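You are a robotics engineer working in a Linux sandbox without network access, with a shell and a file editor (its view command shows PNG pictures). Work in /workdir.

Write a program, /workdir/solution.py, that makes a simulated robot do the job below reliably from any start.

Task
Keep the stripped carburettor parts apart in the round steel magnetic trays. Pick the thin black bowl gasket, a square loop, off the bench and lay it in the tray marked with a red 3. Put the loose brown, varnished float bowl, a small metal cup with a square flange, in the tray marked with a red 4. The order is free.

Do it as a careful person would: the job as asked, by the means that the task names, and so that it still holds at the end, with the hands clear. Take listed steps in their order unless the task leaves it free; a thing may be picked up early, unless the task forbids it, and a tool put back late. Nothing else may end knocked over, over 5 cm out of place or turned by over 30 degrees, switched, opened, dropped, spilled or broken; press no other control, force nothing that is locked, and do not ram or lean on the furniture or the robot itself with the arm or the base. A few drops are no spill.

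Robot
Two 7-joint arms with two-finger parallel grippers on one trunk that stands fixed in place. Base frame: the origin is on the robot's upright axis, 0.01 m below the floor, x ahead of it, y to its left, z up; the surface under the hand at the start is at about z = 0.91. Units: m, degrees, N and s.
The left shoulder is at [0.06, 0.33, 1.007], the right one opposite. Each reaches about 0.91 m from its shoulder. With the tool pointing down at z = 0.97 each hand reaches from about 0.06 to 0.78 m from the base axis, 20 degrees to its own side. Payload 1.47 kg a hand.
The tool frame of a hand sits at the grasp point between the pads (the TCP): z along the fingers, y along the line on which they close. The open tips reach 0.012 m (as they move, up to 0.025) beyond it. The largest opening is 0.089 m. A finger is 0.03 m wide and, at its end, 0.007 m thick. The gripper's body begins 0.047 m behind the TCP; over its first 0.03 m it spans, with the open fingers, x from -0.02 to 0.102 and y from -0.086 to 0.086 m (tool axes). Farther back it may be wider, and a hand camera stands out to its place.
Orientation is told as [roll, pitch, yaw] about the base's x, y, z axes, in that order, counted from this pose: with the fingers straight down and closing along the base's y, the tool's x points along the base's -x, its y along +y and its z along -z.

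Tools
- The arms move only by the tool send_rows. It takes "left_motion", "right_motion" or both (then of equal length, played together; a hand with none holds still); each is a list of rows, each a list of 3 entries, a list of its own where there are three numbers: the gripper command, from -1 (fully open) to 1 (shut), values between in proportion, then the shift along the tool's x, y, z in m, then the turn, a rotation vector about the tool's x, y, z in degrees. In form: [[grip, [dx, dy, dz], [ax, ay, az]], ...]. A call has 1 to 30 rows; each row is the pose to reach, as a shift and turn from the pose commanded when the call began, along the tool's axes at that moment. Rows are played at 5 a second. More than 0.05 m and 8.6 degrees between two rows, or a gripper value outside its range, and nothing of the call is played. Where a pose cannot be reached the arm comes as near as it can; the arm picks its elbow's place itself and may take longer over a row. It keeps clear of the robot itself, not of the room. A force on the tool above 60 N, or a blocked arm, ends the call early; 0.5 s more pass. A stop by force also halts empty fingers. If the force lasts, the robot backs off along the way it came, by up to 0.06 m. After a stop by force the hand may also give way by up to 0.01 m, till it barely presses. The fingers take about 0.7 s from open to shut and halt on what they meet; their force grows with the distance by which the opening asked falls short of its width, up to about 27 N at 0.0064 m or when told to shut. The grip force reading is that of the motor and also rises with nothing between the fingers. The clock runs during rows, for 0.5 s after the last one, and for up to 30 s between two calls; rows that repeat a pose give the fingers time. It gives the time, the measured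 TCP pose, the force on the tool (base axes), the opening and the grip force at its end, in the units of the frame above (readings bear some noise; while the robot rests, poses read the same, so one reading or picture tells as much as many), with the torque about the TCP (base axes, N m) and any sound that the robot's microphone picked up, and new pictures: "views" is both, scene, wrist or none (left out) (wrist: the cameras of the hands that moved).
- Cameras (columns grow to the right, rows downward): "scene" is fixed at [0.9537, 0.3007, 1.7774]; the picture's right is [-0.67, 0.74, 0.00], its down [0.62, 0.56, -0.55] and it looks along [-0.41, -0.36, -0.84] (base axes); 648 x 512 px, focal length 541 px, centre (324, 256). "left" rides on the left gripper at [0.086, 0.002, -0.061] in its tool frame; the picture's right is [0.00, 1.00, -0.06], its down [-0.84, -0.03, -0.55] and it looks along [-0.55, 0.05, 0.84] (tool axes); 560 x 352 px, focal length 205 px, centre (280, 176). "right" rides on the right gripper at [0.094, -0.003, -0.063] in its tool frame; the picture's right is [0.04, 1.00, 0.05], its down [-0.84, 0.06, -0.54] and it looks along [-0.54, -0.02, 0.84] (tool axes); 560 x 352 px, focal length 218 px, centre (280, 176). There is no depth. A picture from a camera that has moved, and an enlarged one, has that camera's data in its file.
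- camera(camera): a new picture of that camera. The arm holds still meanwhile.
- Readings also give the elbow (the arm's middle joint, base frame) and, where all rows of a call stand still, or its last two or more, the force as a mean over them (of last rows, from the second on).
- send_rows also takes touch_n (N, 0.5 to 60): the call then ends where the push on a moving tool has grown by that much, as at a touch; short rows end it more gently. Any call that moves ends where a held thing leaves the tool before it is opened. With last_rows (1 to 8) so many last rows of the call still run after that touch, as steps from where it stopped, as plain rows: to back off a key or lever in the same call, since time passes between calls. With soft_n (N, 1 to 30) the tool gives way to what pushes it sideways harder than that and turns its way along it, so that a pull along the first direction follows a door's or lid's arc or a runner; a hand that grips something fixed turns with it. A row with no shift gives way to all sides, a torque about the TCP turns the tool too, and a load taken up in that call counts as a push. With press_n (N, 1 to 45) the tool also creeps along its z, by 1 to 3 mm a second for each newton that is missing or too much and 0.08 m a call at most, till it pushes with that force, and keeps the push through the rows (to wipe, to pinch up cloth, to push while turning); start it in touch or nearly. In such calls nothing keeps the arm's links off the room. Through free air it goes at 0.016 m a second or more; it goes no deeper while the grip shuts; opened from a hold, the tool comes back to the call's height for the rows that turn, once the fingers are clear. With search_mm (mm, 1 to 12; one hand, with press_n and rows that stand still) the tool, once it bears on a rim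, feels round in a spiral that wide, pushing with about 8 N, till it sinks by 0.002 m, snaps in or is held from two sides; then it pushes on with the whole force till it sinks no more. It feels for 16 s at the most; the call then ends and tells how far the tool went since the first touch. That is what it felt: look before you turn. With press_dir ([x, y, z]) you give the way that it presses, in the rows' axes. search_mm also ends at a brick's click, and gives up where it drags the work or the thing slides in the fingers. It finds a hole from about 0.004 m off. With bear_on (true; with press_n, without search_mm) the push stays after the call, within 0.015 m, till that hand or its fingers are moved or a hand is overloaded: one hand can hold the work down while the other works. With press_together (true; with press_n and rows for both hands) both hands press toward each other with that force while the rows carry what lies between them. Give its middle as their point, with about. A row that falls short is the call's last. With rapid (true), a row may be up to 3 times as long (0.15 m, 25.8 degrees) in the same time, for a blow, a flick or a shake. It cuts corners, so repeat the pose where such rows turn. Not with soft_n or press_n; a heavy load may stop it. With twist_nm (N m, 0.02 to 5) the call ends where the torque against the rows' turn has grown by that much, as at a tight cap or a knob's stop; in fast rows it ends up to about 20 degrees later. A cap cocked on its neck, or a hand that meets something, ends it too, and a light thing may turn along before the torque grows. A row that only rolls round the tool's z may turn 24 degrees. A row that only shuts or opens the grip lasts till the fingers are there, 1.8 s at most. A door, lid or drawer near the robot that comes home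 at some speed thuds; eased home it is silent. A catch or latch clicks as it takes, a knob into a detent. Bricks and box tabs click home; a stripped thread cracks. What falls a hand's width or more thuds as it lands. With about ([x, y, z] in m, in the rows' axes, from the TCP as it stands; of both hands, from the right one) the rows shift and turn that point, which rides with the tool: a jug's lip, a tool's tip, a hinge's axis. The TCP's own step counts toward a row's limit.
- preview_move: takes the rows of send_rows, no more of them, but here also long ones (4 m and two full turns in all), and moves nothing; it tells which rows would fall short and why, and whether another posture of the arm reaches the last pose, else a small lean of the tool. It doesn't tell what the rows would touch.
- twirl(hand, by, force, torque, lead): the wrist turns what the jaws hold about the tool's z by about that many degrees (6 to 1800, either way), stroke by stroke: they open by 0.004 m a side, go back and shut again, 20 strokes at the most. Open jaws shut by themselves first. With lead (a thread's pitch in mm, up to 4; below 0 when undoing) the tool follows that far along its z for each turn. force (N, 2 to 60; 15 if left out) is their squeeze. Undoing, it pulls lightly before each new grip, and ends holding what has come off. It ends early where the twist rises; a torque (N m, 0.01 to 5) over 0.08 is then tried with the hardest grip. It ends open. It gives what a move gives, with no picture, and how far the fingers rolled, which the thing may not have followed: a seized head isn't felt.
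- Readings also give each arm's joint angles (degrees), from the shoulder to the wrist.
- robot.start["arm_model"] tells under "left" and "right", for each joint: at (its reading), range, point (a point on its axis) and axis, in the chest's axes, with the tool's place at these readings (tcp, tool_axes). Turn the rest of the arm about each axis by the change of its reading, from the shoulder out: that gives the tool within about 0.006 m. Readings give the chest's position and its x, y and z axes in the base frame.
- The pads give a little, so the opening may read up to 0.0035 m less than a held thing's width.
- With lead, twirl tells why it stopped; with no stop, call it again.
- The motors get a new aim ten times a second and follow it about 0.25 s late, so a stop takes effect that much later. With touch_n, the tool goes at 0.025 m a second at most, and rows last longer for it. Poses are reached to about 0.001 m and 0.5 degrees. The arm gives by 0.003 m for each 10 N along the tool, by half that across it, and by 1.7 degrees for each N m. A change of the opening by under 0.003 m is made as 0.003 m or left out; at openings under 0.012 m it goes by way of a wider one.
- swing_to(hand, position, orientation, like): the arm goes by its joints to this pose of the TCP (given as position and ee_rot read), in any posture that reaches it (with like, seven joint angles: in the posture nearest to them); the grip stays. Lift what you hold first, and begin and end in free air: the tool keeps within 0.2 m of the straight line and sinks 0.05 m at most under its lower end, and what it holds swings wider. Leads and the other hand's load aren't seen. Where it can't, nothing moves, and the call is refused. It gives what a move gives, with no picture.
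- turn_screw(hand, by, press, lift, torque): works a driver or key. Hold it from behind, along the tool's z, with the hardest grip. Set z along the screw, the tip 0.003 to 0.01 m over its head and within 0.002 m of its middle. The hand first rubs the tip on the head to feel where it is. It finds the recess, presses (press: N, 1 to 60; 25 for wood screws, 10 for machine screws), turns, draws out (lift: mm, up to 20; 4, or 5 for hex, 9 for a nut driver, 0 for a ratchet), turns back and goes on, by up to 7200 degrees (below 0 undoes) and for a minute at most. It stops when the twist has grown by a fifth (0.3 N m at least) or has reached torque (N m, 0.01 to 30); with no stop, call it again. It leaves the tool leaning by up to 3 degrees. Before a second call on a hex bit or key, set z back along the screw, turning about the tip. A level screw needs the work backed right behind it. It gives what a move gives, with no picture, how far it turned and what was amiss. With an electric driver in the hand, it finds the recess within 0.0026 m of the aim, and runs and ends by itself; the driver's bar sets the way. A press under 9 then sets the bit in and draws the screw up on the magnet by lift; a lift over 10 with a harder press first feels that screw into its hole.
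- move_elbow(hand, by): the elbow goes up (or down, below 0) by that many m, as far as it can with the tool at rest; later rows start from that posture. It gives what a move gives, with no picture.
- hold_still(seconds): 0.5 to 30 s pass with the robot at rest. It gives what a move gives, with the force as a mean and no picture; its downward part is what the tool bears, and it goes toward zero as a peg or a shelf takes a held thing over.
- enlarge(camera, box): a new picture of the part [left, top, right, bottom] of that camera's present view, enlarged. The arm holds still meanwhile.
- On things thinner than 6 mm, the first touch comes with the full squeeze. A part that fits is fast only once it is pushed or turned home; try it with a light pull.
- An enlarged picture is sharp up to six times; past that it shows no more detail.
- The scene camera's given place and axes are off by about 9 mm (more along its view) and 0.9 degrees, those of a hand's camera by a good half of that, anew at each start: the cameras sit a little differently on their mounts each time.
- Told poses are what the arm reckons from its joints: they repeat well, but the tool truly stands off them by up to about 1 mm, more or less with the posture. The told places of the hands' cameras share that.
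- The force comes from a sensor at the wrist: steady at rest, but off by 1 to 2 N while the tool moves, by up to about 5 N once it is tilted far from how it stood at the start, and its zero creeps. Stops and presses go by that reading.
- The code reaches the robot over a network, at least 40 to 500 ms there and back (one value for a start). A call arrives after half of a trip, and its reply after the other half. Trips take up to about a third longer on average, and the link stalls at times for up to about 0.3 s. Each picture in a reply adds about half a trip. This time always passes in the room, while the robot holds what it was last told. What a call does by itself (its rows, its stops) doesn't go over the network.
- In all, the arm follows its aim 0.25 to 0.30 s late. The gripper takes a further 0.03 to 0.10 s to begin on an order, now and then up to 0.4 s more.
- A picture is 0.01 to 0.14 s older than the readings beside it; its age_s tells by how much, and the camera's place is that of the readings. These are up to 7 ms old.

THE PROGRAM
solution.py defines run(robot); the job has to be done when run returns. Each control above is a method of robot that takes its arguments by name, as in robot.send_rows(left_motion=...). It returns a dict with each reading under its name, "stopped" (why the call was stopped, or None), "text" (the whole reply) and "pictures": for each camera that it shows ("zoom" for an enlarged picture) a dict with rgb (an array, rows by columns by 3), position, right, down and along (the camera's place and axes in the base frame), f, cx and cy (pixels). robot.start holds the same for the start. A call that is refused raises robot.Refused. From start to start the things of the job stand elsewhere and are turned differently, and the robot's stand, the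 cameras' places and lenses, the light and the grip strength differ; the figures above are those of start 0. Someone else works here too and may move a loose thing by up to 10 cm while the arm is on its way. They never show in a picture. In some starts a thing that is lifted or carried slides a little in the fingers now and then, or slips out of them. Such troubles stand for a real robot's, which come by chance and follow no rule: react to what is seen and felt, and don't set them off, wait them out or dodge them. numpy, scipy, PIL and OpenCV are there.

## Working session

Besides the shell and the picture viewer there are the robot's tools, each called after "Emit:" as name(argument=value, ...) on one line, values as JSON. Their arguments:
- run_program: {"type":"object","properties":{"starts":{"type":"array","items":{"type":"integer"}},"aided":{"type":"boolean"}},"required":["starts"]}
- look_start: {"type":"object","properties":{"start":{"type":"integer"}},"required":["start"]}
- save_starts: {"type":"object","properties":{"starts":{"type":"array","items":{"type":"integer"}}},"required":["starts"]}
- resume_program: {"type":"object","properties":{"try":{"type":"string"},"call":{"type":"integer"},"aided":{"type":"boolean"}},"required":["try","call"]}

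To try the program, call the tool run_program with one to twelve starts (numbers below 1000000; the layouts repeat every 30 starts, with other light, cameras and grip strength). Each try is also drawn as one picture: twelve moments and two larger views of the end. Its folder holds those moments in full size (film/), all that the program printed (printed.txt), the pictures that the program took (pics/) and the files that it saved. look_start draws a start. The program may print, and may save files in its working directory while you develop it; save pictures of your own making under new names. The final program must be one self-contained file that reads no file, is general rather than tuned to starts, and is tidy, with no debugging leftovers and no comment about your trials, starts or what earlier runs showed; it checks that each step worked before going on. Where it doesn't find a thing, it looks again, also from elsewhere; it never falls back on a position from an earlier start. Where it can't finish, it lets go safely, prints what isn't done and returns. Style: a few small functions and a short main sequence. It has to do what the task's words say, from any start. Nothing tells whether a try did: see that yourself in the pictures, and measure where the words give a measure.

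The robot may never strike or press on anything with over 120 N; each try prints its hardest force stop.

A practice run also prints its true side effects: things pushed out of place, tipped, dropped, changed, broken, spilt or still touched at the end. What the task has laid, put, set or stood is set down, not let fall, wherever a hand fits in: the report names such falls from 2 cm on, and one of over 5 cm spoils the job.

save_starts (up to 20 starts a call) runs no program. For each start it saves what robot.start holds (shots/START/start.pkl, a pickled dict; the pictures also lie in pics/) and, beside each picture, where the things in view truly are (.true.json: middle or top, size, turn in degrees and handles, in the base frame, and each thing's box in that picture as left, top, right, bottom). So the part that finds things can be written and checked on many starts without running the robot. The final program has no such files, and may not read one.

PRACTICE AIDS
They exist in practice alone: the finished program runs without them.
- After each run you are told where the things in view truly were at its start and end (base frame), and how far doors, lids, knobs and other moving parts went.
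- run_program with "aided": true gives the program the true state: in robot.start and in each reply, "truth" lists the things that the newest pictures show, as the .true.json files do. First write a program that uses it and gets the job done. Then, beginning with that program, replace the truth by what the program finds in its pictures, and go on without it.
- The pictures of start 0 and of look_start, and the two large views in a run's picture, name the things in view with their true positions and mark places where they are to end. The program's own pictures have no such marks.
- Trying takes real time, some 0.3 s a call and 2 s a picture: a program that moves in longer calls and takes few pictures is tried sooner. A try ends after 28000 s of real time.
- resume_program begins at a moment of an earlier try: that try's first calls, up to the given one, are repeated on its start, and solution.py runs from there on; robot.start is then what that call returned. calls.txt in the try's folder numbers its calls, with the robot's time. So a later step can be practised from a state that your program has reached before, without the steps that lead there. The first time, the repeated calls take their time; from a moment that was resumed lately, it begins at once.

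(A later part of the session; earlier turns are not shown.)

Emit:
run_program(starts=[331,334,337,341,346,359], aided=true)

```text
start 331: the program ran to its end; ended at 421 s after 240 calls; force stops 0; side effects: hardened old gasket was let fall 4 cm into its place; picture: runs/021_start331/film.png
truly, at the start (base frame, m): hardened old gasket middle [0.407, 0.066, 0.906], turned -98.0 degrees; magnetic tray 3 top [0.887, 0.102, 0.917], turned -103.0 degrees; spare float bowl middle [0.351, -0.089, 0.935], turned -23.0 degrees; magnetic tray 4 top [0.792, -0.087, 0.917], turned 31.0 degrees; choke lever middle [0.6, 0.169, 0.979], turned to -0.0 degrees (shut 0.0, open 72.0); throttle lever middle [0.649, 0.167, 1.007], turned to -0.0 degrees (shut 0.0, open 55.0); float bowl middle [0.572, 0.192, 0.923], turned -78.0 degrees; steel washer middle [0.536, -0.191, 0.906], turned -40.0 degrees; float bowl middle [0.587, 0.118, 0.923], turned -78.0 degrees; carburettor bank middle [0.63, 0.166, 0.96], turned -78.0 degrees; float bowl middle [0.556, 0.265, 0.923], turned -78.0 degrees; top cover middle [0.665, 0.212, 1.009], turned -78.0 degrees; float bowl middle [0.603, 0.044, 0.923], turned -78.0 degrees; top cover middle [0.681, 0.138, 1.009], turned -78.0 degrees; top cover middle [0.65, 0.285, 1.009], turned -78.0 degrees; top cover middle [0.697, 0.064, 1.009], turned -78.0 degrees
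truly, at the end (base frame, m): hardened old gasket middle [0.808, -0.004, 0.933], turned -84.0 degrees; magnetic tray 3 top [0.885, 0.094, 0.917], turned -104.0 degrees; spare float bowl middle [0.351, -0.089, 0.935], turned -23.0 degrees; magnetic tray 4 top [0.786, -0.085, 0.917], turned 31.0 degrees; top cover middle [0.65, 0.285, 1.009], turned -78.0 degrees; float bowl middle [0.556, 0.265, 0.923], turned -78.0 degrees; choke lever middle [0.6, 0.169, 0.979], turned to -0.0 degrees (shut 0.0, open 72.0); top cover middle [0.665, 0.212, 1.009], turned -78.0 degrees; float bowl middle [0.572, 0.192, 0.923], turned -78.0 degrees; throttle lever middle [0.649, 0.167, 1.007], turned to -0.0 degrees (shut 0.0, open 55.0); steel washer middle [0.536, -0.191, 0.906], turned -40.0 degrees; steel washer middle [0.604, -0.264, 0.906], turned -126.0 degrees; carburettor bank middle [0.63, 0.166, 0.96], turned -78.0 degrees; top cover middle [0.681, 0.138, 1.009], turned -78.0 degrees; jet spanner middle [0.688, -0.342, 0.907], turned -41.0 degrees; steel washer middle [0.643, -0.219, 0.906], turned -65.0 degrees
truly, parts that move: choke lever turns from 0 (shut) to 72 (open) degrees: -0 at the start, -0 to -0 on the way, -0 at the end; throttle lever turns from 0 (shut) to 55 (open) degrees: -0 at the start, -0 to -0 on the way, -0 at the end; third drain screw turns from 0 (shut) to 360 (open) degrees: 0 at the start, 0 to 0 on the way, 0 at the end; second drain screw turns from 0 (shut) to 360 (open) degrees: 0 at the start, 0 to 0 on the way, 0 at the end; first drain screw turns from 0 (shut) to 360 (open) degrees: 0 at the start, 0 to 0 on the way, 0 at the end; caliper slider slides from 0 (shut) to 150 (open) mm: 60 at the start, 60 to 60 on the way, 60 at the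 end

start 334: the program ran to its end; ended at 507 s after 230 calls; force stops 0; side effects: none; picture: runs/021_start334/film.png
truly, at the start (base frame, m): hardened old gasket middle [0.257, 0.194, 0.908], turned -27.0 degrees; magnetic tray 3 top [0.867, 0.145, 0.919], turned 105.0 degrees; spare float bowl middle [0.402, -0.126, 0.936], turned 168.0 degrees; magnetic tray 4 top [0.683, -0.007, 0.919], turned 59.0 degrees; choke lever middle [0.565, 0.263, 0.981], turned to -0.0 degrees (shut 0.0, open 72.0); float bowl middle [0.55, 0.212, 0.925], turned -80.0 degrees; float bowl middle [0.538, 0.286, 0.925], turned -80.0 degrees; throttle lever middle [0.614, 0.258, 1.009], turned to -0.0 degrees (shut 0.0, open 55.0); steel washer middle [0.555, -0.094, 0.908], turned -43.0 degrees; carburettor bank middle [0.595, 0.258, 0.962], turned -80.0 degrees; float bowl middle [0.563, 0.138, 0.925], turned -80.0 degrees; first drain screw middle [0.521, 0.336, 0.915], turned to 0.0 degrees (shut 0.0, open 360.0); float bowl middle [0.525, 0.36, 0.925], turned -80.0 degrees; steel washer middle [0.586, -0.139, 0.908], turned -43.0 degrees; top cover middle [0.645, 0.228, 1.011], turned -80.0 degrees; top cover middle [0.632, 0.302, 1.011], turned -80.0 degrees
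truly, at the end (base frame, m): hardened old gasket middle [0.734, 0.04, 0.942], turned 94.0 degrees; magnetic tray 3 top [0.869, 0.152, 0.919], turned 102.0 degrees; spare float bowl middle [0.402, -0.126, 0.936], turned 168.0 degrees; magnetic tray 4 top [0.683, -0.007, 0.919], turned 59.0 degrees; top cover middle [0.619, 0.376, 1.011], turned -80.0 degrees; choke lever middle [0.565, 0.263, 0.981], turned to -0.0 degrees (shut 0.0, open 72.0); top cover middle [0.632, 0.302, 1.011], turned -80.0 degrees; throttle lever middle [0.614, 0.258, 1.009], turned to -0.0 degrees (shut 0.0, open 55.0); float bowl middle [0.525, 0.36, 0.925], turned -80.0 degrees; float bowl middle [0.538, 0.286, 0.925], turned -80.0 degrees; carburettor bank middle [0.595, 0.258, 0.962], turned -80.0 degrees; top cover middle [0.645, 0.228, 1.011], turned -80.0 degrees; caliper slider middle [0.515, -0.493, 0.914], slid to 0.06 (shut 0.0, open 0.15); digital caliper middle [0.536, -0.496, 0.912], turned -70.0 degrees; float bowl middle [0.55, 0.212, 0.925], turned -80.0 degrees; jet spanner middle [0.583, -0.229, 0.909], turned -61.0 degrees
truly, parts that move: choke lever turns from 0 (shut) to 72 (open) degrees: -0 at the start, -0 to -0 on the way, -0 at the end; throttle lever turns from 0 (shut) to 55 (open) degrees: -0 at the start, -0 to -0 on the way, -0 at the end; first drain screw turns from 0 (shut) to 360 (open) degrees: 0 at the start, 0 to 0 on the way, 0 at the end; caliper slider slides from 0 (shut) to 150 (open) mm: 60 at the start, 60 to 60 on the way, 60 at the end; third drain screw turns from 0 (shut) to 360 (open) degrees: 0 at the start, 0 to 0 on the way, 0 at the end

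start 337: the program ran to its end; ended at 323 s after 170 calls; force stops 0; side effects: hardened old gasket was let fall 5 cm into its place; picture: runs/021_start337/film.png
truly, at the start (base frame, m): hardened old gasket middle [0.322, 0.135, 0.9], turned 15.0 degrees; magnetic tray 3 top [0.847, 0.583, 0.91], turned 35.0 degrees; spare float bowl middle [0.514, 0.088, 0.928], turned -17.0 degrees; magnetic tray 4 top [0.817, 0.363, 0.91], turned 118.0 degrees; top cover middle [0.417, 0.488, 1.003], turned -31.0 degrees; top cover middle [0.481, 0.449, 1.003], turned -31.0 degrees; throttle lever middle [0.503, 0.407, 1.001], turned to -0.0 degrees (shut 0.0, open 55.0); choke lever middle [0.468, 0.372, 0.973], turned to -0.0 degrees (shut 0.0, open 72.0); carburettor bank middle [0.491, 0.392, 0.954], turned -31.0 degrees; top cover middle [0.546, 0.41, 1.003], turned -31.0 degrees; float bowl middle [0.368, 0.406, 0.916], turned -31.0 degrees; float bowl middle [0.432, 0.367, 0.916], turned -31.0 degrees; float bowl middle [0.497, 0.328, 0.916], turned -31.0 degrees; top cover middle [0.61, 0.372, 1.003], turned -31.0 degrees; float bowl middle [0.561, 0.29, 0.916], turned -31.0 degrees; steel washer middle [0.685, 0.087, 0.9], turned 0.0 degrees
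truly, at the end (base frame, m): hardened old gasket middle [0.741, 0.393, 0.926], turned -13.0 degrees; magnetic tray 3 top [0.847, 0.583, 0.91], turned 35.0 degrees; spare float bowl middle [0.514, 0.088, 0.928], turned -17.0 degrees; magnetic tray 4 top [0.817, 0.363, 0.91], turned 118.0 degrees; throttle lever middle [0.503, 0.407, 1.001], turned to -0.0 degrees (shut 0.0, open 55.0); top cover middle [0.481, 0.449, 1.003], turned -31.0 degrees; choke lever middle [0.468, 0.372, 0.973], turned to -0.0 degrees (shut 0.0, open 72.0); top cover middle [0.417, 0.488, 1.003], turned -31.0 degrees; top cover middle [0.546, 0.41, 1.003], turned -31.0 degrees; carburettor bank middle [0.491, 0.392, 0.954], turned -31.0 degrees; top cover middle [0.61, 0.372, 1.003], turned -31.0 degrees; float bowl middle [0.432, 0.367, 0.916], turned -31.0 degrees; float bowl middle [0.368, 0.406, 0.916], turned -31.0 degrees; float bowl middle [0.497, 0.328, 0.916], turned -31.0 degrees; float bowl middle [0.561, 0.29, 0.916], turned -31.0 degrees; magnetic tray middle [0.597, 0.651, 0.915], turned -39.0 degrees
truly, parts that move: throttle lever turns from 0 (shut) to 55 (open) degrees: -0 at the start, -0 to -0 on the way, -0 at the end; choke lever turns from 0 (shut) to 72 (open) degrees: -0 at the start, -0 to -0 on the way, -0 at the end; second drain screw turns from 0 (shut) to 360 (open) degrees: 0 at the start, 0 to 0 on the way, 0 at the end; first drain screw turns from 0 (shut) to 360 (open) degrees: 0 at the start, 0 to 0 on the way, 0 at the end; fourth drain screw turns from 0 (shut) to 360 (open) degrees: 0 at the start, 0 to 0 on the way, 0 at the end

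start 341: the program ran to its end; ended at 411 s after 247 calls; force stops 0; side effects: hardened old gasket was let fall 4 cm into its place; picture: runs/021_start341/film.png
truly, at the start (base frame, m): hardened old gasket middle [0.297, 0.046, 0.906], turned 115.0 degrees; magnetic tray 3 top [0.864, -0.058, 0.917], turned -94.0 degrees; spare float bowl middle [0.329, -0.126, 0.934], turned 146.0 degrees; magnetic tray 4 top [0.667, -0.217, 0.917], turned 163.0 degrees; choke lever middle [0.566, 0.053, 0.979], turned to -0.0 degrees (shut 0.0, open 72.0); throttle lever middle [0.615, 0.044, 1.007], turned to -0.0 degrees (shut 0.0, open 55.0); steel washer middle [0.499, -0.284, 0.906], turned -123.0 degrees; top cover middle [0.637, 0.086, 1.009], turned -86.0 degrees; float bowl middle [0.542, 0.078, 0.923], turned -86.0 degrees; carburettor bank middle [0.596, 0.045, 0.96], turned -86.0 degrees; top cover middle [0.631, 0.161, 1.009], turned -86.0 degrees; float bowl middle [0.536, 0.153, 0.923], turned -86.0 degrees; float bowl middle [0.553, -0.072, 0.923], turned -86.0 degrees; top cover middle [0.643, 0.011, 1.009], turned -86.0 degrees; float bowl middle [0.547, 0.003, 0.923], turned -86.0 degrees; steel washer middle [0.438, -0.389, 0.906], turned -82.0 degrees
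truly, at the end (base frame, m): hardened old gasket middle [0.724, -0.291, 0.927], turned 128.0 degrees; magnetic tray 3 top [0.864, -0.062, 0.917], turned -93.0 degrees; spare float bowl middle [0.329, -0.126, 0.934], turned 146.0 degrees; magnetic tray 4 top [0.667, -0.217, 0.917], turned 163.0 degrees; steel washer middle [0.438, -0.389, 0.906], turned -82.0 degrees; steel washer middle [0.499, -0.284, 0.906], turned -123.0 degrees; steel washer middle [0.543, -0.378, 0.906], turned -42.0 degrees; jet spanner middle [0.517, -0.464, 0.907], turned 10.0 degrees; top cover middle [0.631, 0.161, 1.009], turned -86.0 degrees; float bowl middle [0.536, 0.153, 0.923], turned -86.0 degrees; top cover middle [0.637, 0.086, 1.009], turned -86.0 degrees; cross-head screwdriver middle [0.753, -0.376, 0.918], turned -180.0 degrees; magnetic tray middle [0.667, -0.217, 0.925], turned 163.0 degrees; brass brush middle [0.632, -0.534, 0.917], turned 18.0 degrees; choke lever middle [0.566, 0.053, 0.979], turned to -0.0 degrees (shut 0.0, open 72.0); float bowl middle [0.542, 0.078, 0.923], turned -86.0 degrees
truly, parts that move: choke lever turns from 0 (shut) to 72 (open) degrees: -0 at the start, -0 to -0 on the way, -0 at the end; throttle lever turns from 0 (shut) to 55 (open) degrees: -0 at the start, -0 to -0 on the way, -0 at the end; second drain screw turns from 0 (shut) to 360 (open) degrees: 0 at the start, 0 to 0 on the way, 0 at the end; third drain screw turns from 0 (shut) to 360 (open) degrees: 0 at the start, 0 to 0 on the way, 0 at the end; fourth drain screw turns from 0 (shut) to 360 (open) degrees: 0 at the start, 0 to 0 on the way, 0 at the end

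start 346: the program ran to its end; ended at 275 s after 134 calls; force stops 0; side effects: hardened old gasket was let fall 2 cm into its place; picture: runs/021_start346/film.png
truly, at the start (base frame, m): hardened old gasket middle [0.298, 0.312, 0.896], turned 173.0 degrees; magnetic tray 3 top [0.745, 0.187, 0.907], turned 108.0 degrees; spare float bowl middle [0.257, 0.068, 0.924], turned 32.0 degrees; magnetic tray 4 top [0.746, 0.018, 0.907], turned 6.0 degrees; choke lever middle [0.515, 0.271, 0.969], turned to -0.0 degrees (shut 0.0, open 72.0); steel washer middle [0.501, -0.09, 0.896], turned -101.0 degrees; throttle lever middle [0.564, 0.267, 0.997], turned to -0.0 degrees (shut 0.0, open 55.0); steel washer middle [0.512, -0.147, 0.896], turned -70.0 degrees; float bowl middle [0.488, 0.294, 0.913], turned -80.0 degrees; carburettor bank middle [0.545, 0.266, 0.95], turned -80.0 degrees; top cover middle [0.582, 0.311, 0.999], turned -80.0 degrees; float bowl middle [0.501, 0.22, 0.913], turned -80.0 degrees; float bowl middle [0.474, 0.368, 0.913], turned -80.0 degrees; top cover middle [0.595, 0.237, 0.999], turned -80.0 degrees; top cover middle [0.568, 0.385, 0.999], turned -80.0 degrees; float bowl middle [0.514, 0.146, 0.913], turned -80.0 degrees
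truly, at the end (base frame, m): hardened old gasket middle [0.679, 0.037, 0.93], turned -148.0 degrees; magnetic tray 3 top [0.745, 0.187, 0.907], turned 108.0 degrees; spare float bowl middle [0.257, 0.068, 0.924], turned 32.0 degrees; magnetic tray 4 top [0.746, 0.018, 0.907], turned 6.0 degrees; top cover middle [0.568, 0.385, 0.999], turned -80.0 degrees; top cover middle [0.582, 0.311, 0.999], turned -80.0 degrees; choke lever middle [0.515, 0.271, 0.969], turned to -0.0 degrees (shut 0.0, open 72.0); throttle lever middle [0.564, 0.267, 0.997], turned to -0.0 degrees (shut 0.0, open 55.0); float bowl middle [0.474, 0.368, 0.913], turned -80.0 degrees; carburettor bank middle [0.545, 0.266, 0.95], turned -80.0 degrees; top cover middle [0.595, 0.237, 0.999], turned -80.0 degrees; float bowl middle [0.488, 0.294, 0.913], turned -80.0 degrees; float bowl middle [0.501, 0.22, 0.913], turned -80.0 degrees; jet spanner middle [0.523, -0.273, 0.897], turned 7.0 degrees; caliper slider middle [0.477, -0.494, 0.902], slid to 0.06 (shut 0.0, open 0.15); digital caliper middle [0.498, -0.495, 0.9], turned -61.0 degrees
truly, parts that move: choke lever turns from 0 (shut) to 72 (open) degrees: -0 at the start, -0 to -0 on the way, -0 at the end; throttle lever turns from 0 (shut) to 55 (open) degrees: -0 at the start, -0 to -0 on the way, -0 at the end; caliper slider slides from 0 (shut) to 150 (open) mm: 60 at the start, 60 to 60 on the way, 60 at the end; first drain screw turns from 0 (shut) to 360 (open) degrees: 0 at the start, 0 to 0 on the way, 0 at the end; second drain screw turns from 0 (shut) to 360 (open) degrees: 0 at the start, 0 to 0 on the way, 0 at the end; third drain screw turns from 0 (shut) to 360 (open) degrees: 0 at the start, 0 to 0 on the way, 0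 at the end

start 359: the program ran to its end; ended at 300 s after 140 calls; force stops 0; side effects: hardened old gasket was let fall 2 cm into its place; picture: runs/021_start359/film.png
truly, at the start (base frame, m): hardened old gasket middle [0.349, -0.028, 0.895], turned -180.0 degrees; magnetic tray 3 top [0.841, 0.111, 0.906], turned -97.0 degrees; spare float bowl middle [0.402, -0.133, 0.923], turned -123.0 degrees; magnetic tray 4 top [0.604, -0.054, 0.906], turned 111.0 degrees; choke lever middle [0.566, 0.228, 0.968], turned to -0.0 degrees (shut 0.0, open 72.0); throttle lever middle [0.615, 0.219, 0.996], turned to -0.0 degrees (shut 0.0, open 55.0); top cover middle [0.648, 0.111, 0.998], turned -86.0 degrees; top cover middle [0.642, 0.186, 0.998], turned -86.0 degrees; float bowl middle [0.553, 0.104, 0.912], turned -86.0 degrees; float bowl middle [0.547, 0.179, 0.912], turned -86.0 degrees; steel washer middle [0.471, -0.169, 0.895], turned -113.0 degrees; carburettor bank middle [0.595, 0.22, 0.949], turned -86.0 degrees; top cover middle [0.637, 0.261, 0.998], turned -86.0 degrees; float bowl middle [0.541, 0.254, 0.912], turned -86.0 degrees; steel washer middle [0.532, -0.182, 0.895], turned -51.0 degrees; steel washer middle [0.534, -0.162, 0.895], turned -86.0 degrees
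truly, at the end (base frame, m): hardened old gasket middle [0.55, -0.088, 0.932], turned 145.0 degrees; magnetic tray 3 top [0.841, 0.111, 0.906], turned -97.0 degrees; spare float bowl middle [0.402, -0.133, 0.923], turned -123.0 degrees; magnetic tray 4 top [0.604, -0.054, 0.906], turned 111.0 degrees; top cover middle [0.631, 0.336, 0.998], turned -86.0 degrees; choke lever middle [0.566, 0.228, 0.968], turned to -0.0 degrees (shut 0.0, open 72.0); float bowl middle [0.536, 0.329, 0.912], turned -86.0 degrees; top cover middle [0.637, 0.261, 0.998], turned -86.0 degrees; throttle lever middle [0.615, 0.219, 0.996], turned to -0.0 degrees (shut 0.0, open 55.0); float bowl middle [0.541, 0.254, 0.912], turned -86.0 degrees; carburettor bank middle [0.595, 0.22, 0.949], turned -86.0 degrees; caliper slider middle [0.434, -0.512, 0.901], slid to 0.06 (shut 0.0, open 0.15); digital caliper middle [0.449, -0.526, 0.899], turned -104.0 degrees; jet spanner middle [0.544, -0.261, 0.896], turned -34.0 degrees; top cover middle [0.642, 0.186, 0.998], turned -86.0 degrees; brass brush middle [0.589, -0.402, 0.906], turned -13.0 degrees
truly, parts that move: choke lever turns from 0 (shut) to 72 (open) degrees: -0 at the start, -0 to -0 on the way, -0 at the end; throttle lever turns from 0 (shut) to 55 (open) degrees: -0 at the start, -0 to -0 on the way, -0 at the end; caliper slider slides from 0 (shut) to 150 (open) mm: 60 at the start, 60 to 60 on the way, 60 at the end
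```

```bash
cd /workdir/dev && cat build.sh && wc -l p*.py inj.py
```

```text
# build.sh [final|extra.py]
cd /workdir/dev; P="p1_head.py p2_arm.py p3_see.py p3_world.py p4_plan.py p5_act.py"
if [ "$1" = final ]; then cat $P | python -c "import sys;print(sys.stdin.read().rstrip())" > ../solution.py; else cat $P p9_spy.py $@ > ../solution.py; fi
python -m py_compile ../solution.py && wc -l ../solution.py
   89 p1_head.py
   97 p2_arm.py
  157 p3_see.py
   64 p3_truth.py
  119 p3_world.py
  151 p4_plan.py
  127 p5_act.py
   60 p9_spy.py
   25 inj.py
  889 total
```

```bash
cd /workdir/dev && cat p1_head.py p2_arm.py p3_see.py
```

```text
"""Lay the bowl gasket in tray 3 and the loose float bowl in tray 4.

The trays stand at the edge of the arms' reach, so a part is picked up with the
hand already leaning, carried level and low round the carburettor bank, and set
down by touch. A hand's pose is (x, y, z, heading, lean): its camera faces the
heading, and its fingers lean that way from the vertical.
"""
from dataclasses import dataclass, replace
from itertools import product

import cv2
import numpy as np
from scipy import ndimage
from scipy.spatial.transform import Rotation

GASKET, BOWL, TRAY = "gasket", "float bowl", "tray"
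TRAY_OF = {GASKET: 3, BOWL: 4}

BENCH_HEIGHT, BENCH_DOUBT = 0.9, 0.014
TRAY_RADIUS, TRAY_FLOOR, TRAY_RIM = 0.075, 0.0115, 0.037
BANK_HALF_SIZES = (0.155, 0.062)
BANK_PROFILE = ((0.03, 0.045, 0.066, 0.085, 0.086), (0.128, 0.122, 0.085, 0.03, 0.0))  # half widths, heights
PART_RADIUS, BOWL_HEIGHT = 0.047, 0.058
CARRY_HEIGHT = {GASKET: 0.058, BOWL: 0.068}
GOOD_MATCH = {GASKET: 0.38, BOWL: 0.36, TRAY: 0.48}
MAY_MOVE = 0.115

FULL_OPENING = 0.0888
WRIST_REACH = 0.645
TOOL_DOWN = np.diag([-1.0, 1.0, -1.0])
UP = np.array([0.0, 0.0, 1.0, 0.0, 0.0])
POSE_METRES = np.array([1.0, 1.0, 1.0, 0.002, 0.002])
LOOKOUTS = {  # a hand rests at the last of its lookouts
    "left": [(0.38, 0.2, 1.2, -30, 15), (0.62, 0.42, 1.2, 0, 50), (0.42, 0.36, 1.2, -25, 45)],
    "right": [(0.38, -0.2, 1.2, 30, 15), (0.6, -0.1, 1.2, 15, 50), (0.42, -0.36, 1.2, 25, 45)],
}
LOOKOUT_SHIFTS = [(0, 0, 0, 0, 0), (0.04, 0.08, 0, 15, -6), (0.02, -0.08, 0, -15, 4)]


class Failed(Exception):
    """A step did not work out."""


@dataclass(eq=False)
class Seen:
    """A thing's middle, the height that it rests on, its turn and how well it matched."""
    xy: np.ndarray
    z: float
    yaw: float = 0.0
    score: float = 0.0


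class Grid:
    """A square raster on a level plane; columns run along x and rows along y."""

    def __init__(self, middle, half, cell):
        self.middle, self.half, self.cell, self.size = middle, half, cell, 2 * round(half / cell) + 1
        self.origin = np.asarray(middle, float) - cell * (self.size // 2)

    def points(self):
        steps = self.cell * np.arange(self.size)
        return self.origin + np.dstack(np.meshgrid(steps, steps))

    def index(self, xy):
        cells = np.clip(np.rint((xy - self.origin) / self.cell).astype(int), 0, self.size - 1)
        return cells[..., 1], cells[..., 0]


WORK = Grid((0.6, 0.15), 0.7, 0.005)


def turned(xy, degrees):
    """Points turned about the vertical."""
    xy, c, s = np.asarray(xy, float), np.cos(np.radians(degrees)), np.sin(np.radians(degrees))
    return np.stack([c * xy[..., 0] - s * xy[..., 1], s * xy[..., 0] + c * xy[..., 1]], -1)


def wrapped(degrees):
    return (degrees + 180.0) % 360.0 - 180.0


def length(vectors):
    return np.linalg.norm(vectors, axis=-1)


def best_of(found, least=-np.inf):
    return max((seen for seen in found if seen and seen.score > least), key=lambda seen: seen.score, default=None)


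# ---------------------------------------------------------------- arms

def tool_axes(heading, lean):
    turn = Rotation.from_euler("yz", [-lean, heading], degrees=True)
    return turn.as_matrix() @ np.diag([1.0, -1.0, -1.0])


class Arm:
    def __init__(self, robot, side):
        self.robot, self.side, self.reading = robot, side, robot.start
        self.sign = 1 if side == "left" else -1
        self.shoulder = np.add(robot.start["chest position"], robot.start["arm_model"][side]["point"][0])
        self.grip = -1.0

    def read(self, name):
        return np.array(self.reading[f"{self.side}_{name}"])

    def axes(self):
        return Rotation.from_euler("xyz", self.read("ee_rot"), degrees=True).as_matrix() @ TOOL_DOWN

    def bearing(self, places):
        """The direction from the shoulder to these places."""
        return np.degrees(np.arctan2(places[..., 1] - self.shoulder[1], places[..., 0] - self.shoulder[0]))

    def unwound(self, heading, place):
        """The same heading, counted so that the wrist is turned by under half a turn."""
        return self.bearing(place) + wrapped(heading - self.bearing(place))

    def pose(self):
        place, axes = self.read("position"), self.axes()
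        heading, lean = np.degrees(np.arctan2([axes[0, 1], axes[2, 0]], [-axes[1, 1], -axes[2, 2]]))
        return np.array([*place, self.unwound(heading, place), lean])

    def stretch(self, poses):
        """How far the wrist joint is from the shoulder in these poses."""
        heading, lean = np.radians(poses[..., 3]), np.radians(poses[..., 4])
        along = np.stack([np.sin(lean) * np.cos(heading), np.sin(lean) * np.sin(heading), -np.cos(lean)], -1)
        flange = poses[..., :3] - 0.247 * along - self.shoulder
        return np.hypot((flange * along).sum(-1), length(np.cross(flange, along)) - 0.076)

    def drawn_in(self, pose):
        """The pose, drawn toward the shoulder as far as the reach demands."""
        excess = max(self.stretch(pose) - WRIST_REACH, 0.0)
        return np.r_[pose[:2] - turned((1.05 * excess, 0), self.bearing(pose)), pose[2:]]

    def motion(self, poses):
        place, axes = self.read("position"), self.axes()
        return {f"{self.side}_motion": [
            [self.grip, (axes.T @ (self.drawn_in(pose)[:3] - place)).tolist(),
             Rotation.from_matrix(axes.T @ tool_axes(*pose[3:])).as_rotvec(degrees=True).tolist()]
            for pose in poses]}

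    def can_follow(self, poses):
        try:
            return "fall short" not in self.robot.preview_move(**self.motion(poses))["text"]
        except self.robot.Refused:
            return False

    def move(self, *poses, step=0.04, **options):
        """Go through the poses at an even pace; gives the reason if it was stopped."""
        way = np.array([self.pose(), *poses])
        legs = np.diff(way, axis=0)
        marks = np.r_[0, np.cumsum(np.maximum(length(legs[:, :3]) / step, length(legs[:, 3:]) / 7) + 1e-6)]
        ticks = np.linspace(0, marks[-1], int(np.ceil(marks[-1])) + 1)[1:]
        rows = np.column_stack([np.interp(ticks, marks, column) for column in way.T])
        for batch in np.array_split(rows, -(-len(rows) // 30)):
            self.reading = self.robot.send_rows(**self.motion(batch), **options)
            if self.reading["stopped"]:
                return self.reading["stopped"]
        return None

    def go(self, *poses, **options):
        """A move that must not be stopped."""
        stopped = self.move(*poses, **options)
        if stopped:
            raise Failed(stopped)

    def set_opening(self, opening):
        self.grip = float(np.clip(1 - 2 * opening / FULL_OPENING, -1, 1))
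        self.reading = self.robot.send_rows(**{f"{self.side}_motion": [[self.grip, [0, 0, 0], [0, 0, 0]]]})

    def rise(self, z):
        pose = self.pose()
        if pose[2] < z - 0.005:
            self.move(pose + (z - pose[2]) * UP)

    def swing(self, pose):
        """Go through free air to a pose, ending with the elbow up."""
        turn = Rotation.from_matrix(tool_axes(*pose[3:]) @ TOOL_DOWN).as_euler("xyz", degrees=True)
        posture = [-self.sign * float(self.bearing(pose)), -40, 0, 130, 0, 60, 0]
        try:
            self.reading = self.robot.swing_to(hand=self.side, position=pose[:3].tolist(),
                                               orientation=turn.tolist(), like=posture)
        except self.robot.Refused:
            self.move(pose)


# ---------------------------------------------------------------- pictures

def pixels(picture, xy, z):
    rays = np.insert(np.asarray(xy, float), 2, z, -1) - picture["position"]
    depth = np.maximum(rays @ picture["along"], 1e-3)[..., None]
    return rays @ np.c_[picture["right"], picture["down"]] * picture["f"] / depth + (picture["cx"], picture["cy"])


def top_view(picture, image, grid, z, border=cv2.BORDER_CONSTANT):
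    """An image as from straight above, true to scale for whatever lies at height z."""
    where = pixels(picture, grid.points(), z).astype(np.float32)
    return cv2.remap(image.astype(np.float32), where, None, cv2.INTER_LINEAR, borderMode=border)


def in_view(picture, grid, z):
    return top_view(picture, np.ones(picture["rgb"].shape[:2]), grid, z)


def blurred(image, sigma):
    return cv2.GaussianBlur(image.astype(np.float32), (0, 0), sigma)


def tones(picture):
    """Colours on a log scale, where differences do not depend on the light."""
    return np.log(picture["rgb"].astype(np.float32) + 12)


def roughness(picture):
    """From 0 where a picture is smooth to 1 where it is full of edges."""
    slope = length(np.dstack(np.gradient(blurred(tones(picture).mean(2), 1))))
    return np.minimum(blurred(slope, 1.5) / 0.06, 1)


def wood(picture):
    """Where a picture shows the smooth, warm-coloured bench."""
    smooth = blurred(tones(picture), 1)
    grey, warmth = smooth.mean(2), np.clip(100 * (smooth @ (0.7, 0.3, -1)) + 80, 0, 255).astype(np.uint8)
    warm = warmth > cv2.threshold(warmth, 0, 1, cv2.THRESH_OTSU)[0] - 3
    light = grey > np.median(grey[warm]) - 0.6
    return ndimage.binary_opening(warm & light & (roughness(picture) < 0.75), iterations=4)


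def bench_maps(pictures, z):
    """Where no picture sees bare wood through height z, and how rough what stands there looks."""
    covered = 1 - np.max([top_view(picture, wood(picture), WORK, z) for picture in pictures], 0)
    rough = sum(top_view(picture, roughness(picture), WORK, z) for picture in pictures)
    return covered, covered * rough / (0.5 + sum(in_view(picture, WORK, z) for picture in pictures))


def line_field(picture, grid, z, dark_lines):
    """Edges, or thin dark lines, in a top view: complex numbers of size up to 1, at twice the line's angle."""
    view = blurred(top_view(picture, tones(picture), grid, z, cv2.BORDER_REPLICATE), 0.8)
    if dark_lines:
        window = np.ones((2 * round(0.004 / grid.cell) + 1,) * 2)
        dy, dx = np.gradient(blurred(cv2.morphologyEx(view.max(2), cv2.MORPH_BLACKHAT, window), 0.001 / grid.cell))
        ddy, ddx = np.gradient(dx + 1j * dy)
        field, faint = ddx + 1j * ddy, 15 * grid.cell
    else:
        dy, dx = np.gradient(view, axis=(0, 1))
        field, faint = ((dx + 1j * dy) ** 2).mean(2), 0.04 ** 2
    return -field / (abs(field) + faint) * in_view(picture, grid, z)


def dashes(*lines):
    """Short pieces (start, end) along lines whose corners are given in mm, and along their mirror images."""
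    pieces = []
    for line in lines:
        for start, end in zip(line, line[1:]):
            marks = np.linspace(start, end, 2 + int(length(np.subtract(end, start)) / 5)) / 1000
            pieces += zip(marks, marks[1:])
    return np.vstack([pieces, np.multiply(pieces, (-1, 1, 1))])


OUTLINES = {
    TRAY: dashes([(*turned((74.5, 0), angle), 34) for angle in range(-90, 91, 6)]),
    GASKET: dashes([(0, -29.3, 1), (33, -29.3, 1), (33, 29.3, 1), (0, 29.3, 1)]),
    BOWL: dashes([(0, -32, 3), (35.7, -32, 3), (35.7, 30, 3), (6, 34, 3)],  # flange
                 [(0, -26.3, 12), (22, -26.3, 12), (30, -19, 12), (33, 0, 22), (31, 13, 22), (25, 23, 22), (6, 27, 22)],
                 [(0, -5.5, 41), (17, -6, 41)], [(0, 0, 41), (17, 0.5, 41)], [(5, 3, 41), (5, 20, 41)]),  # drain
}
SAME_AFTER_TURN = {TRAY: 1, GASKET: 180, BOWL: 360}
DIGIT_STROKES_MM = {
    1: [(-2, 7.5), (2.3, 8), (-2.2, -8), (-6, -7.7), (1.5, -9)],
    2: [(-5.8, 6), (-5.3, 8.7), (0.3, 9), (2.5, 6), (1.5, 1.5), (-4.8, -8), (4.6, -5.5)],
    3: [(-4.6, 5.5), (-4.2, 8), (-0.5, 8.6), (2.9, 6.5), (2.5, 2.7), (-2.5, 0.5), (1.2, -1), (1.7, -4.5),
        (-1, -8), (-4, -8.4), (-7.3, -7.3), (-7.1, -4.8)],
    4: [(1.6, -7.5), (1.6, 9.8), (-6.8, -4.7), (4.6, -2.7)],
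}


def peaks(scores, yaws, grid, z, count, apart):
    """The best separate places in a stack of score maps, one map for each turn."""
    best, found = np.max(scores, 0), []
    for _ in range(count):
        row, column = np.unravel_index(best.argmax(), best.shape)
        yaw = yaws[np.argmax([score[row, column] for score in scores])]
        found.append(Seen(grid.origin + grid.cell * np.array((column, row)), z, yaw, best[row, column]))
        cv2.circle(best, (int(column), int(row)), round(apart / grid.cell), -1, -1)
    return found


def correlated(image, kernel):
    return cv2.filter2D(image.astype(np.float32), -1, kernel)


def match(picture, name, area, z, count=1, yaws=range(0, 360, 6)):
    """Places in an area where the picture shows the outline of this thing, resting at height z."""
    outline, eye = OUTLINES[name], picture["position"] - np.r_[area.middle, z]
    foot, yaws = outline[..., 2].min(), np.unique(np.mod(yaws, SAME_AFTER_TURN[name]))
    parallax = (eye[2] - foot) / (eye[2] - outline[..., 2:])
    shapes = [eye[:2] + parallax * (turned(outline, yaw) - eye[:2]) for yaw in yaws]
    stamp = Grid((0, 0), np.abs(shapes).max() + area.cell, area.cell)
    grid = Grid(area.middle, area.half + stamp.half, area.cell)
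    field = line_field(picture, grid, z + foot, name == GASKET)
    filled = blurred(abs(field), 0.01 / grid.cell)
    weight = np.clip({GASKET: 1.5 - 2.5 * filled, BOWL: 2.5 * filled, TRAY: 1}[name], 0, 1)
    weight, scores = weight * (length(grid.points() - area.middle) < area.half), []
    for pieces in shapes:
        kernel, run = np.zeros((stamp.size,) * 2, complex), (pieces[:, 1] - pieces[:, 0]) @ (1, 1j)
        np.add.at(kernel, stamp.index(pieces.mean(1)), (run / abs(run)) ** 2 / len(run))
        scores.append(weight * (correlated(field.real, kernel.real) + correlated(field.imag, kernel.imag)))
    return peaks(scores, yaws, grid, z, count, 1.7 * stamp.half)


def refine(picture, name, guess, z):
    """A finer match round a guess, allowing for the thing to look a little nearer or farther than it should."""
    yaws = guess.yaw + np.add.outer((0, 90, 180, 270), range(-9, 10, 3))
    seen = best_of(match(picture, name, Grid(guess.xy, 0.018, 0.001), z + off, yaws=yaws)[0]
                   for off in np.linspace(-0.018, 0.018, 7))
    ray = np.r_[seen.xy, seen.z + OUTLINES[name][..., 2].min()] - picture["position"]
    return replace(seen, xy=seen.xy + ray[:2] * (z - seen.z) / ray[2], z=z)


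def footprints(covered, half_sizes, z, count=1):
    """Places where a box of this size covers the bench, with bare wood round it."""
    stamp, yaws, scores = Grid((0, 0), length(half_sizes) + 0.05, WORK.cell), range(0, 180, 3), []
    for yaw in yaws:
        outside = (abs(turned(stamp.points(), -yaw)) - half_sizes).max(-1)
        box, ring = outside < 0, (0.005 < outside) & (outside < 0.03)
        scores.append(correlated(covered, box / box.sum() - ring / ring.sum()))
    return peaks(scores, yaws, WORK, z, count, 2 * half_sizes[0])


def read_digit(picture, tray):
    """How well the likeliest digit matches the red mark on a tray's floor, and that digit."""
    floor, stamp = Grid(tray.xy, 0.055, 0.0005), Grid((0, 0), 0.012, 0.0005)
    red = top_view(picture, tones(picture) @ (1, -1.5, 0.5), floor, tray.z + TRAY_FLOOR)
    red = np.maximum(red - np.median(red), 0) * (length(floor.points() - tray.xy) < floor.half)
    mark, guesses = cv2.getRectSubPix(blurred(red, 1), (65, 65), cv2.minMaxLoc(blurred(red, 14))[3]), []
    for digit, stroke in DIGIT_STROKES_MM.items():
        for yaw in range(0, 360, 8):
            corners = np.column_stack(stamp.index(turned(stroke, yaw) / 1000)[::-1]).astype(np.int32)
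            glyph = blurred(cv2.polylines(np.zeros((stamp.size,) * 2), [corners], False, 1, 3), 1.5)
            guesses.append((cv2.matchTemplate(mark, glyph, cv2.TM_CCOEFF_NORMED).max(), digit))
    return max(guesses)
```

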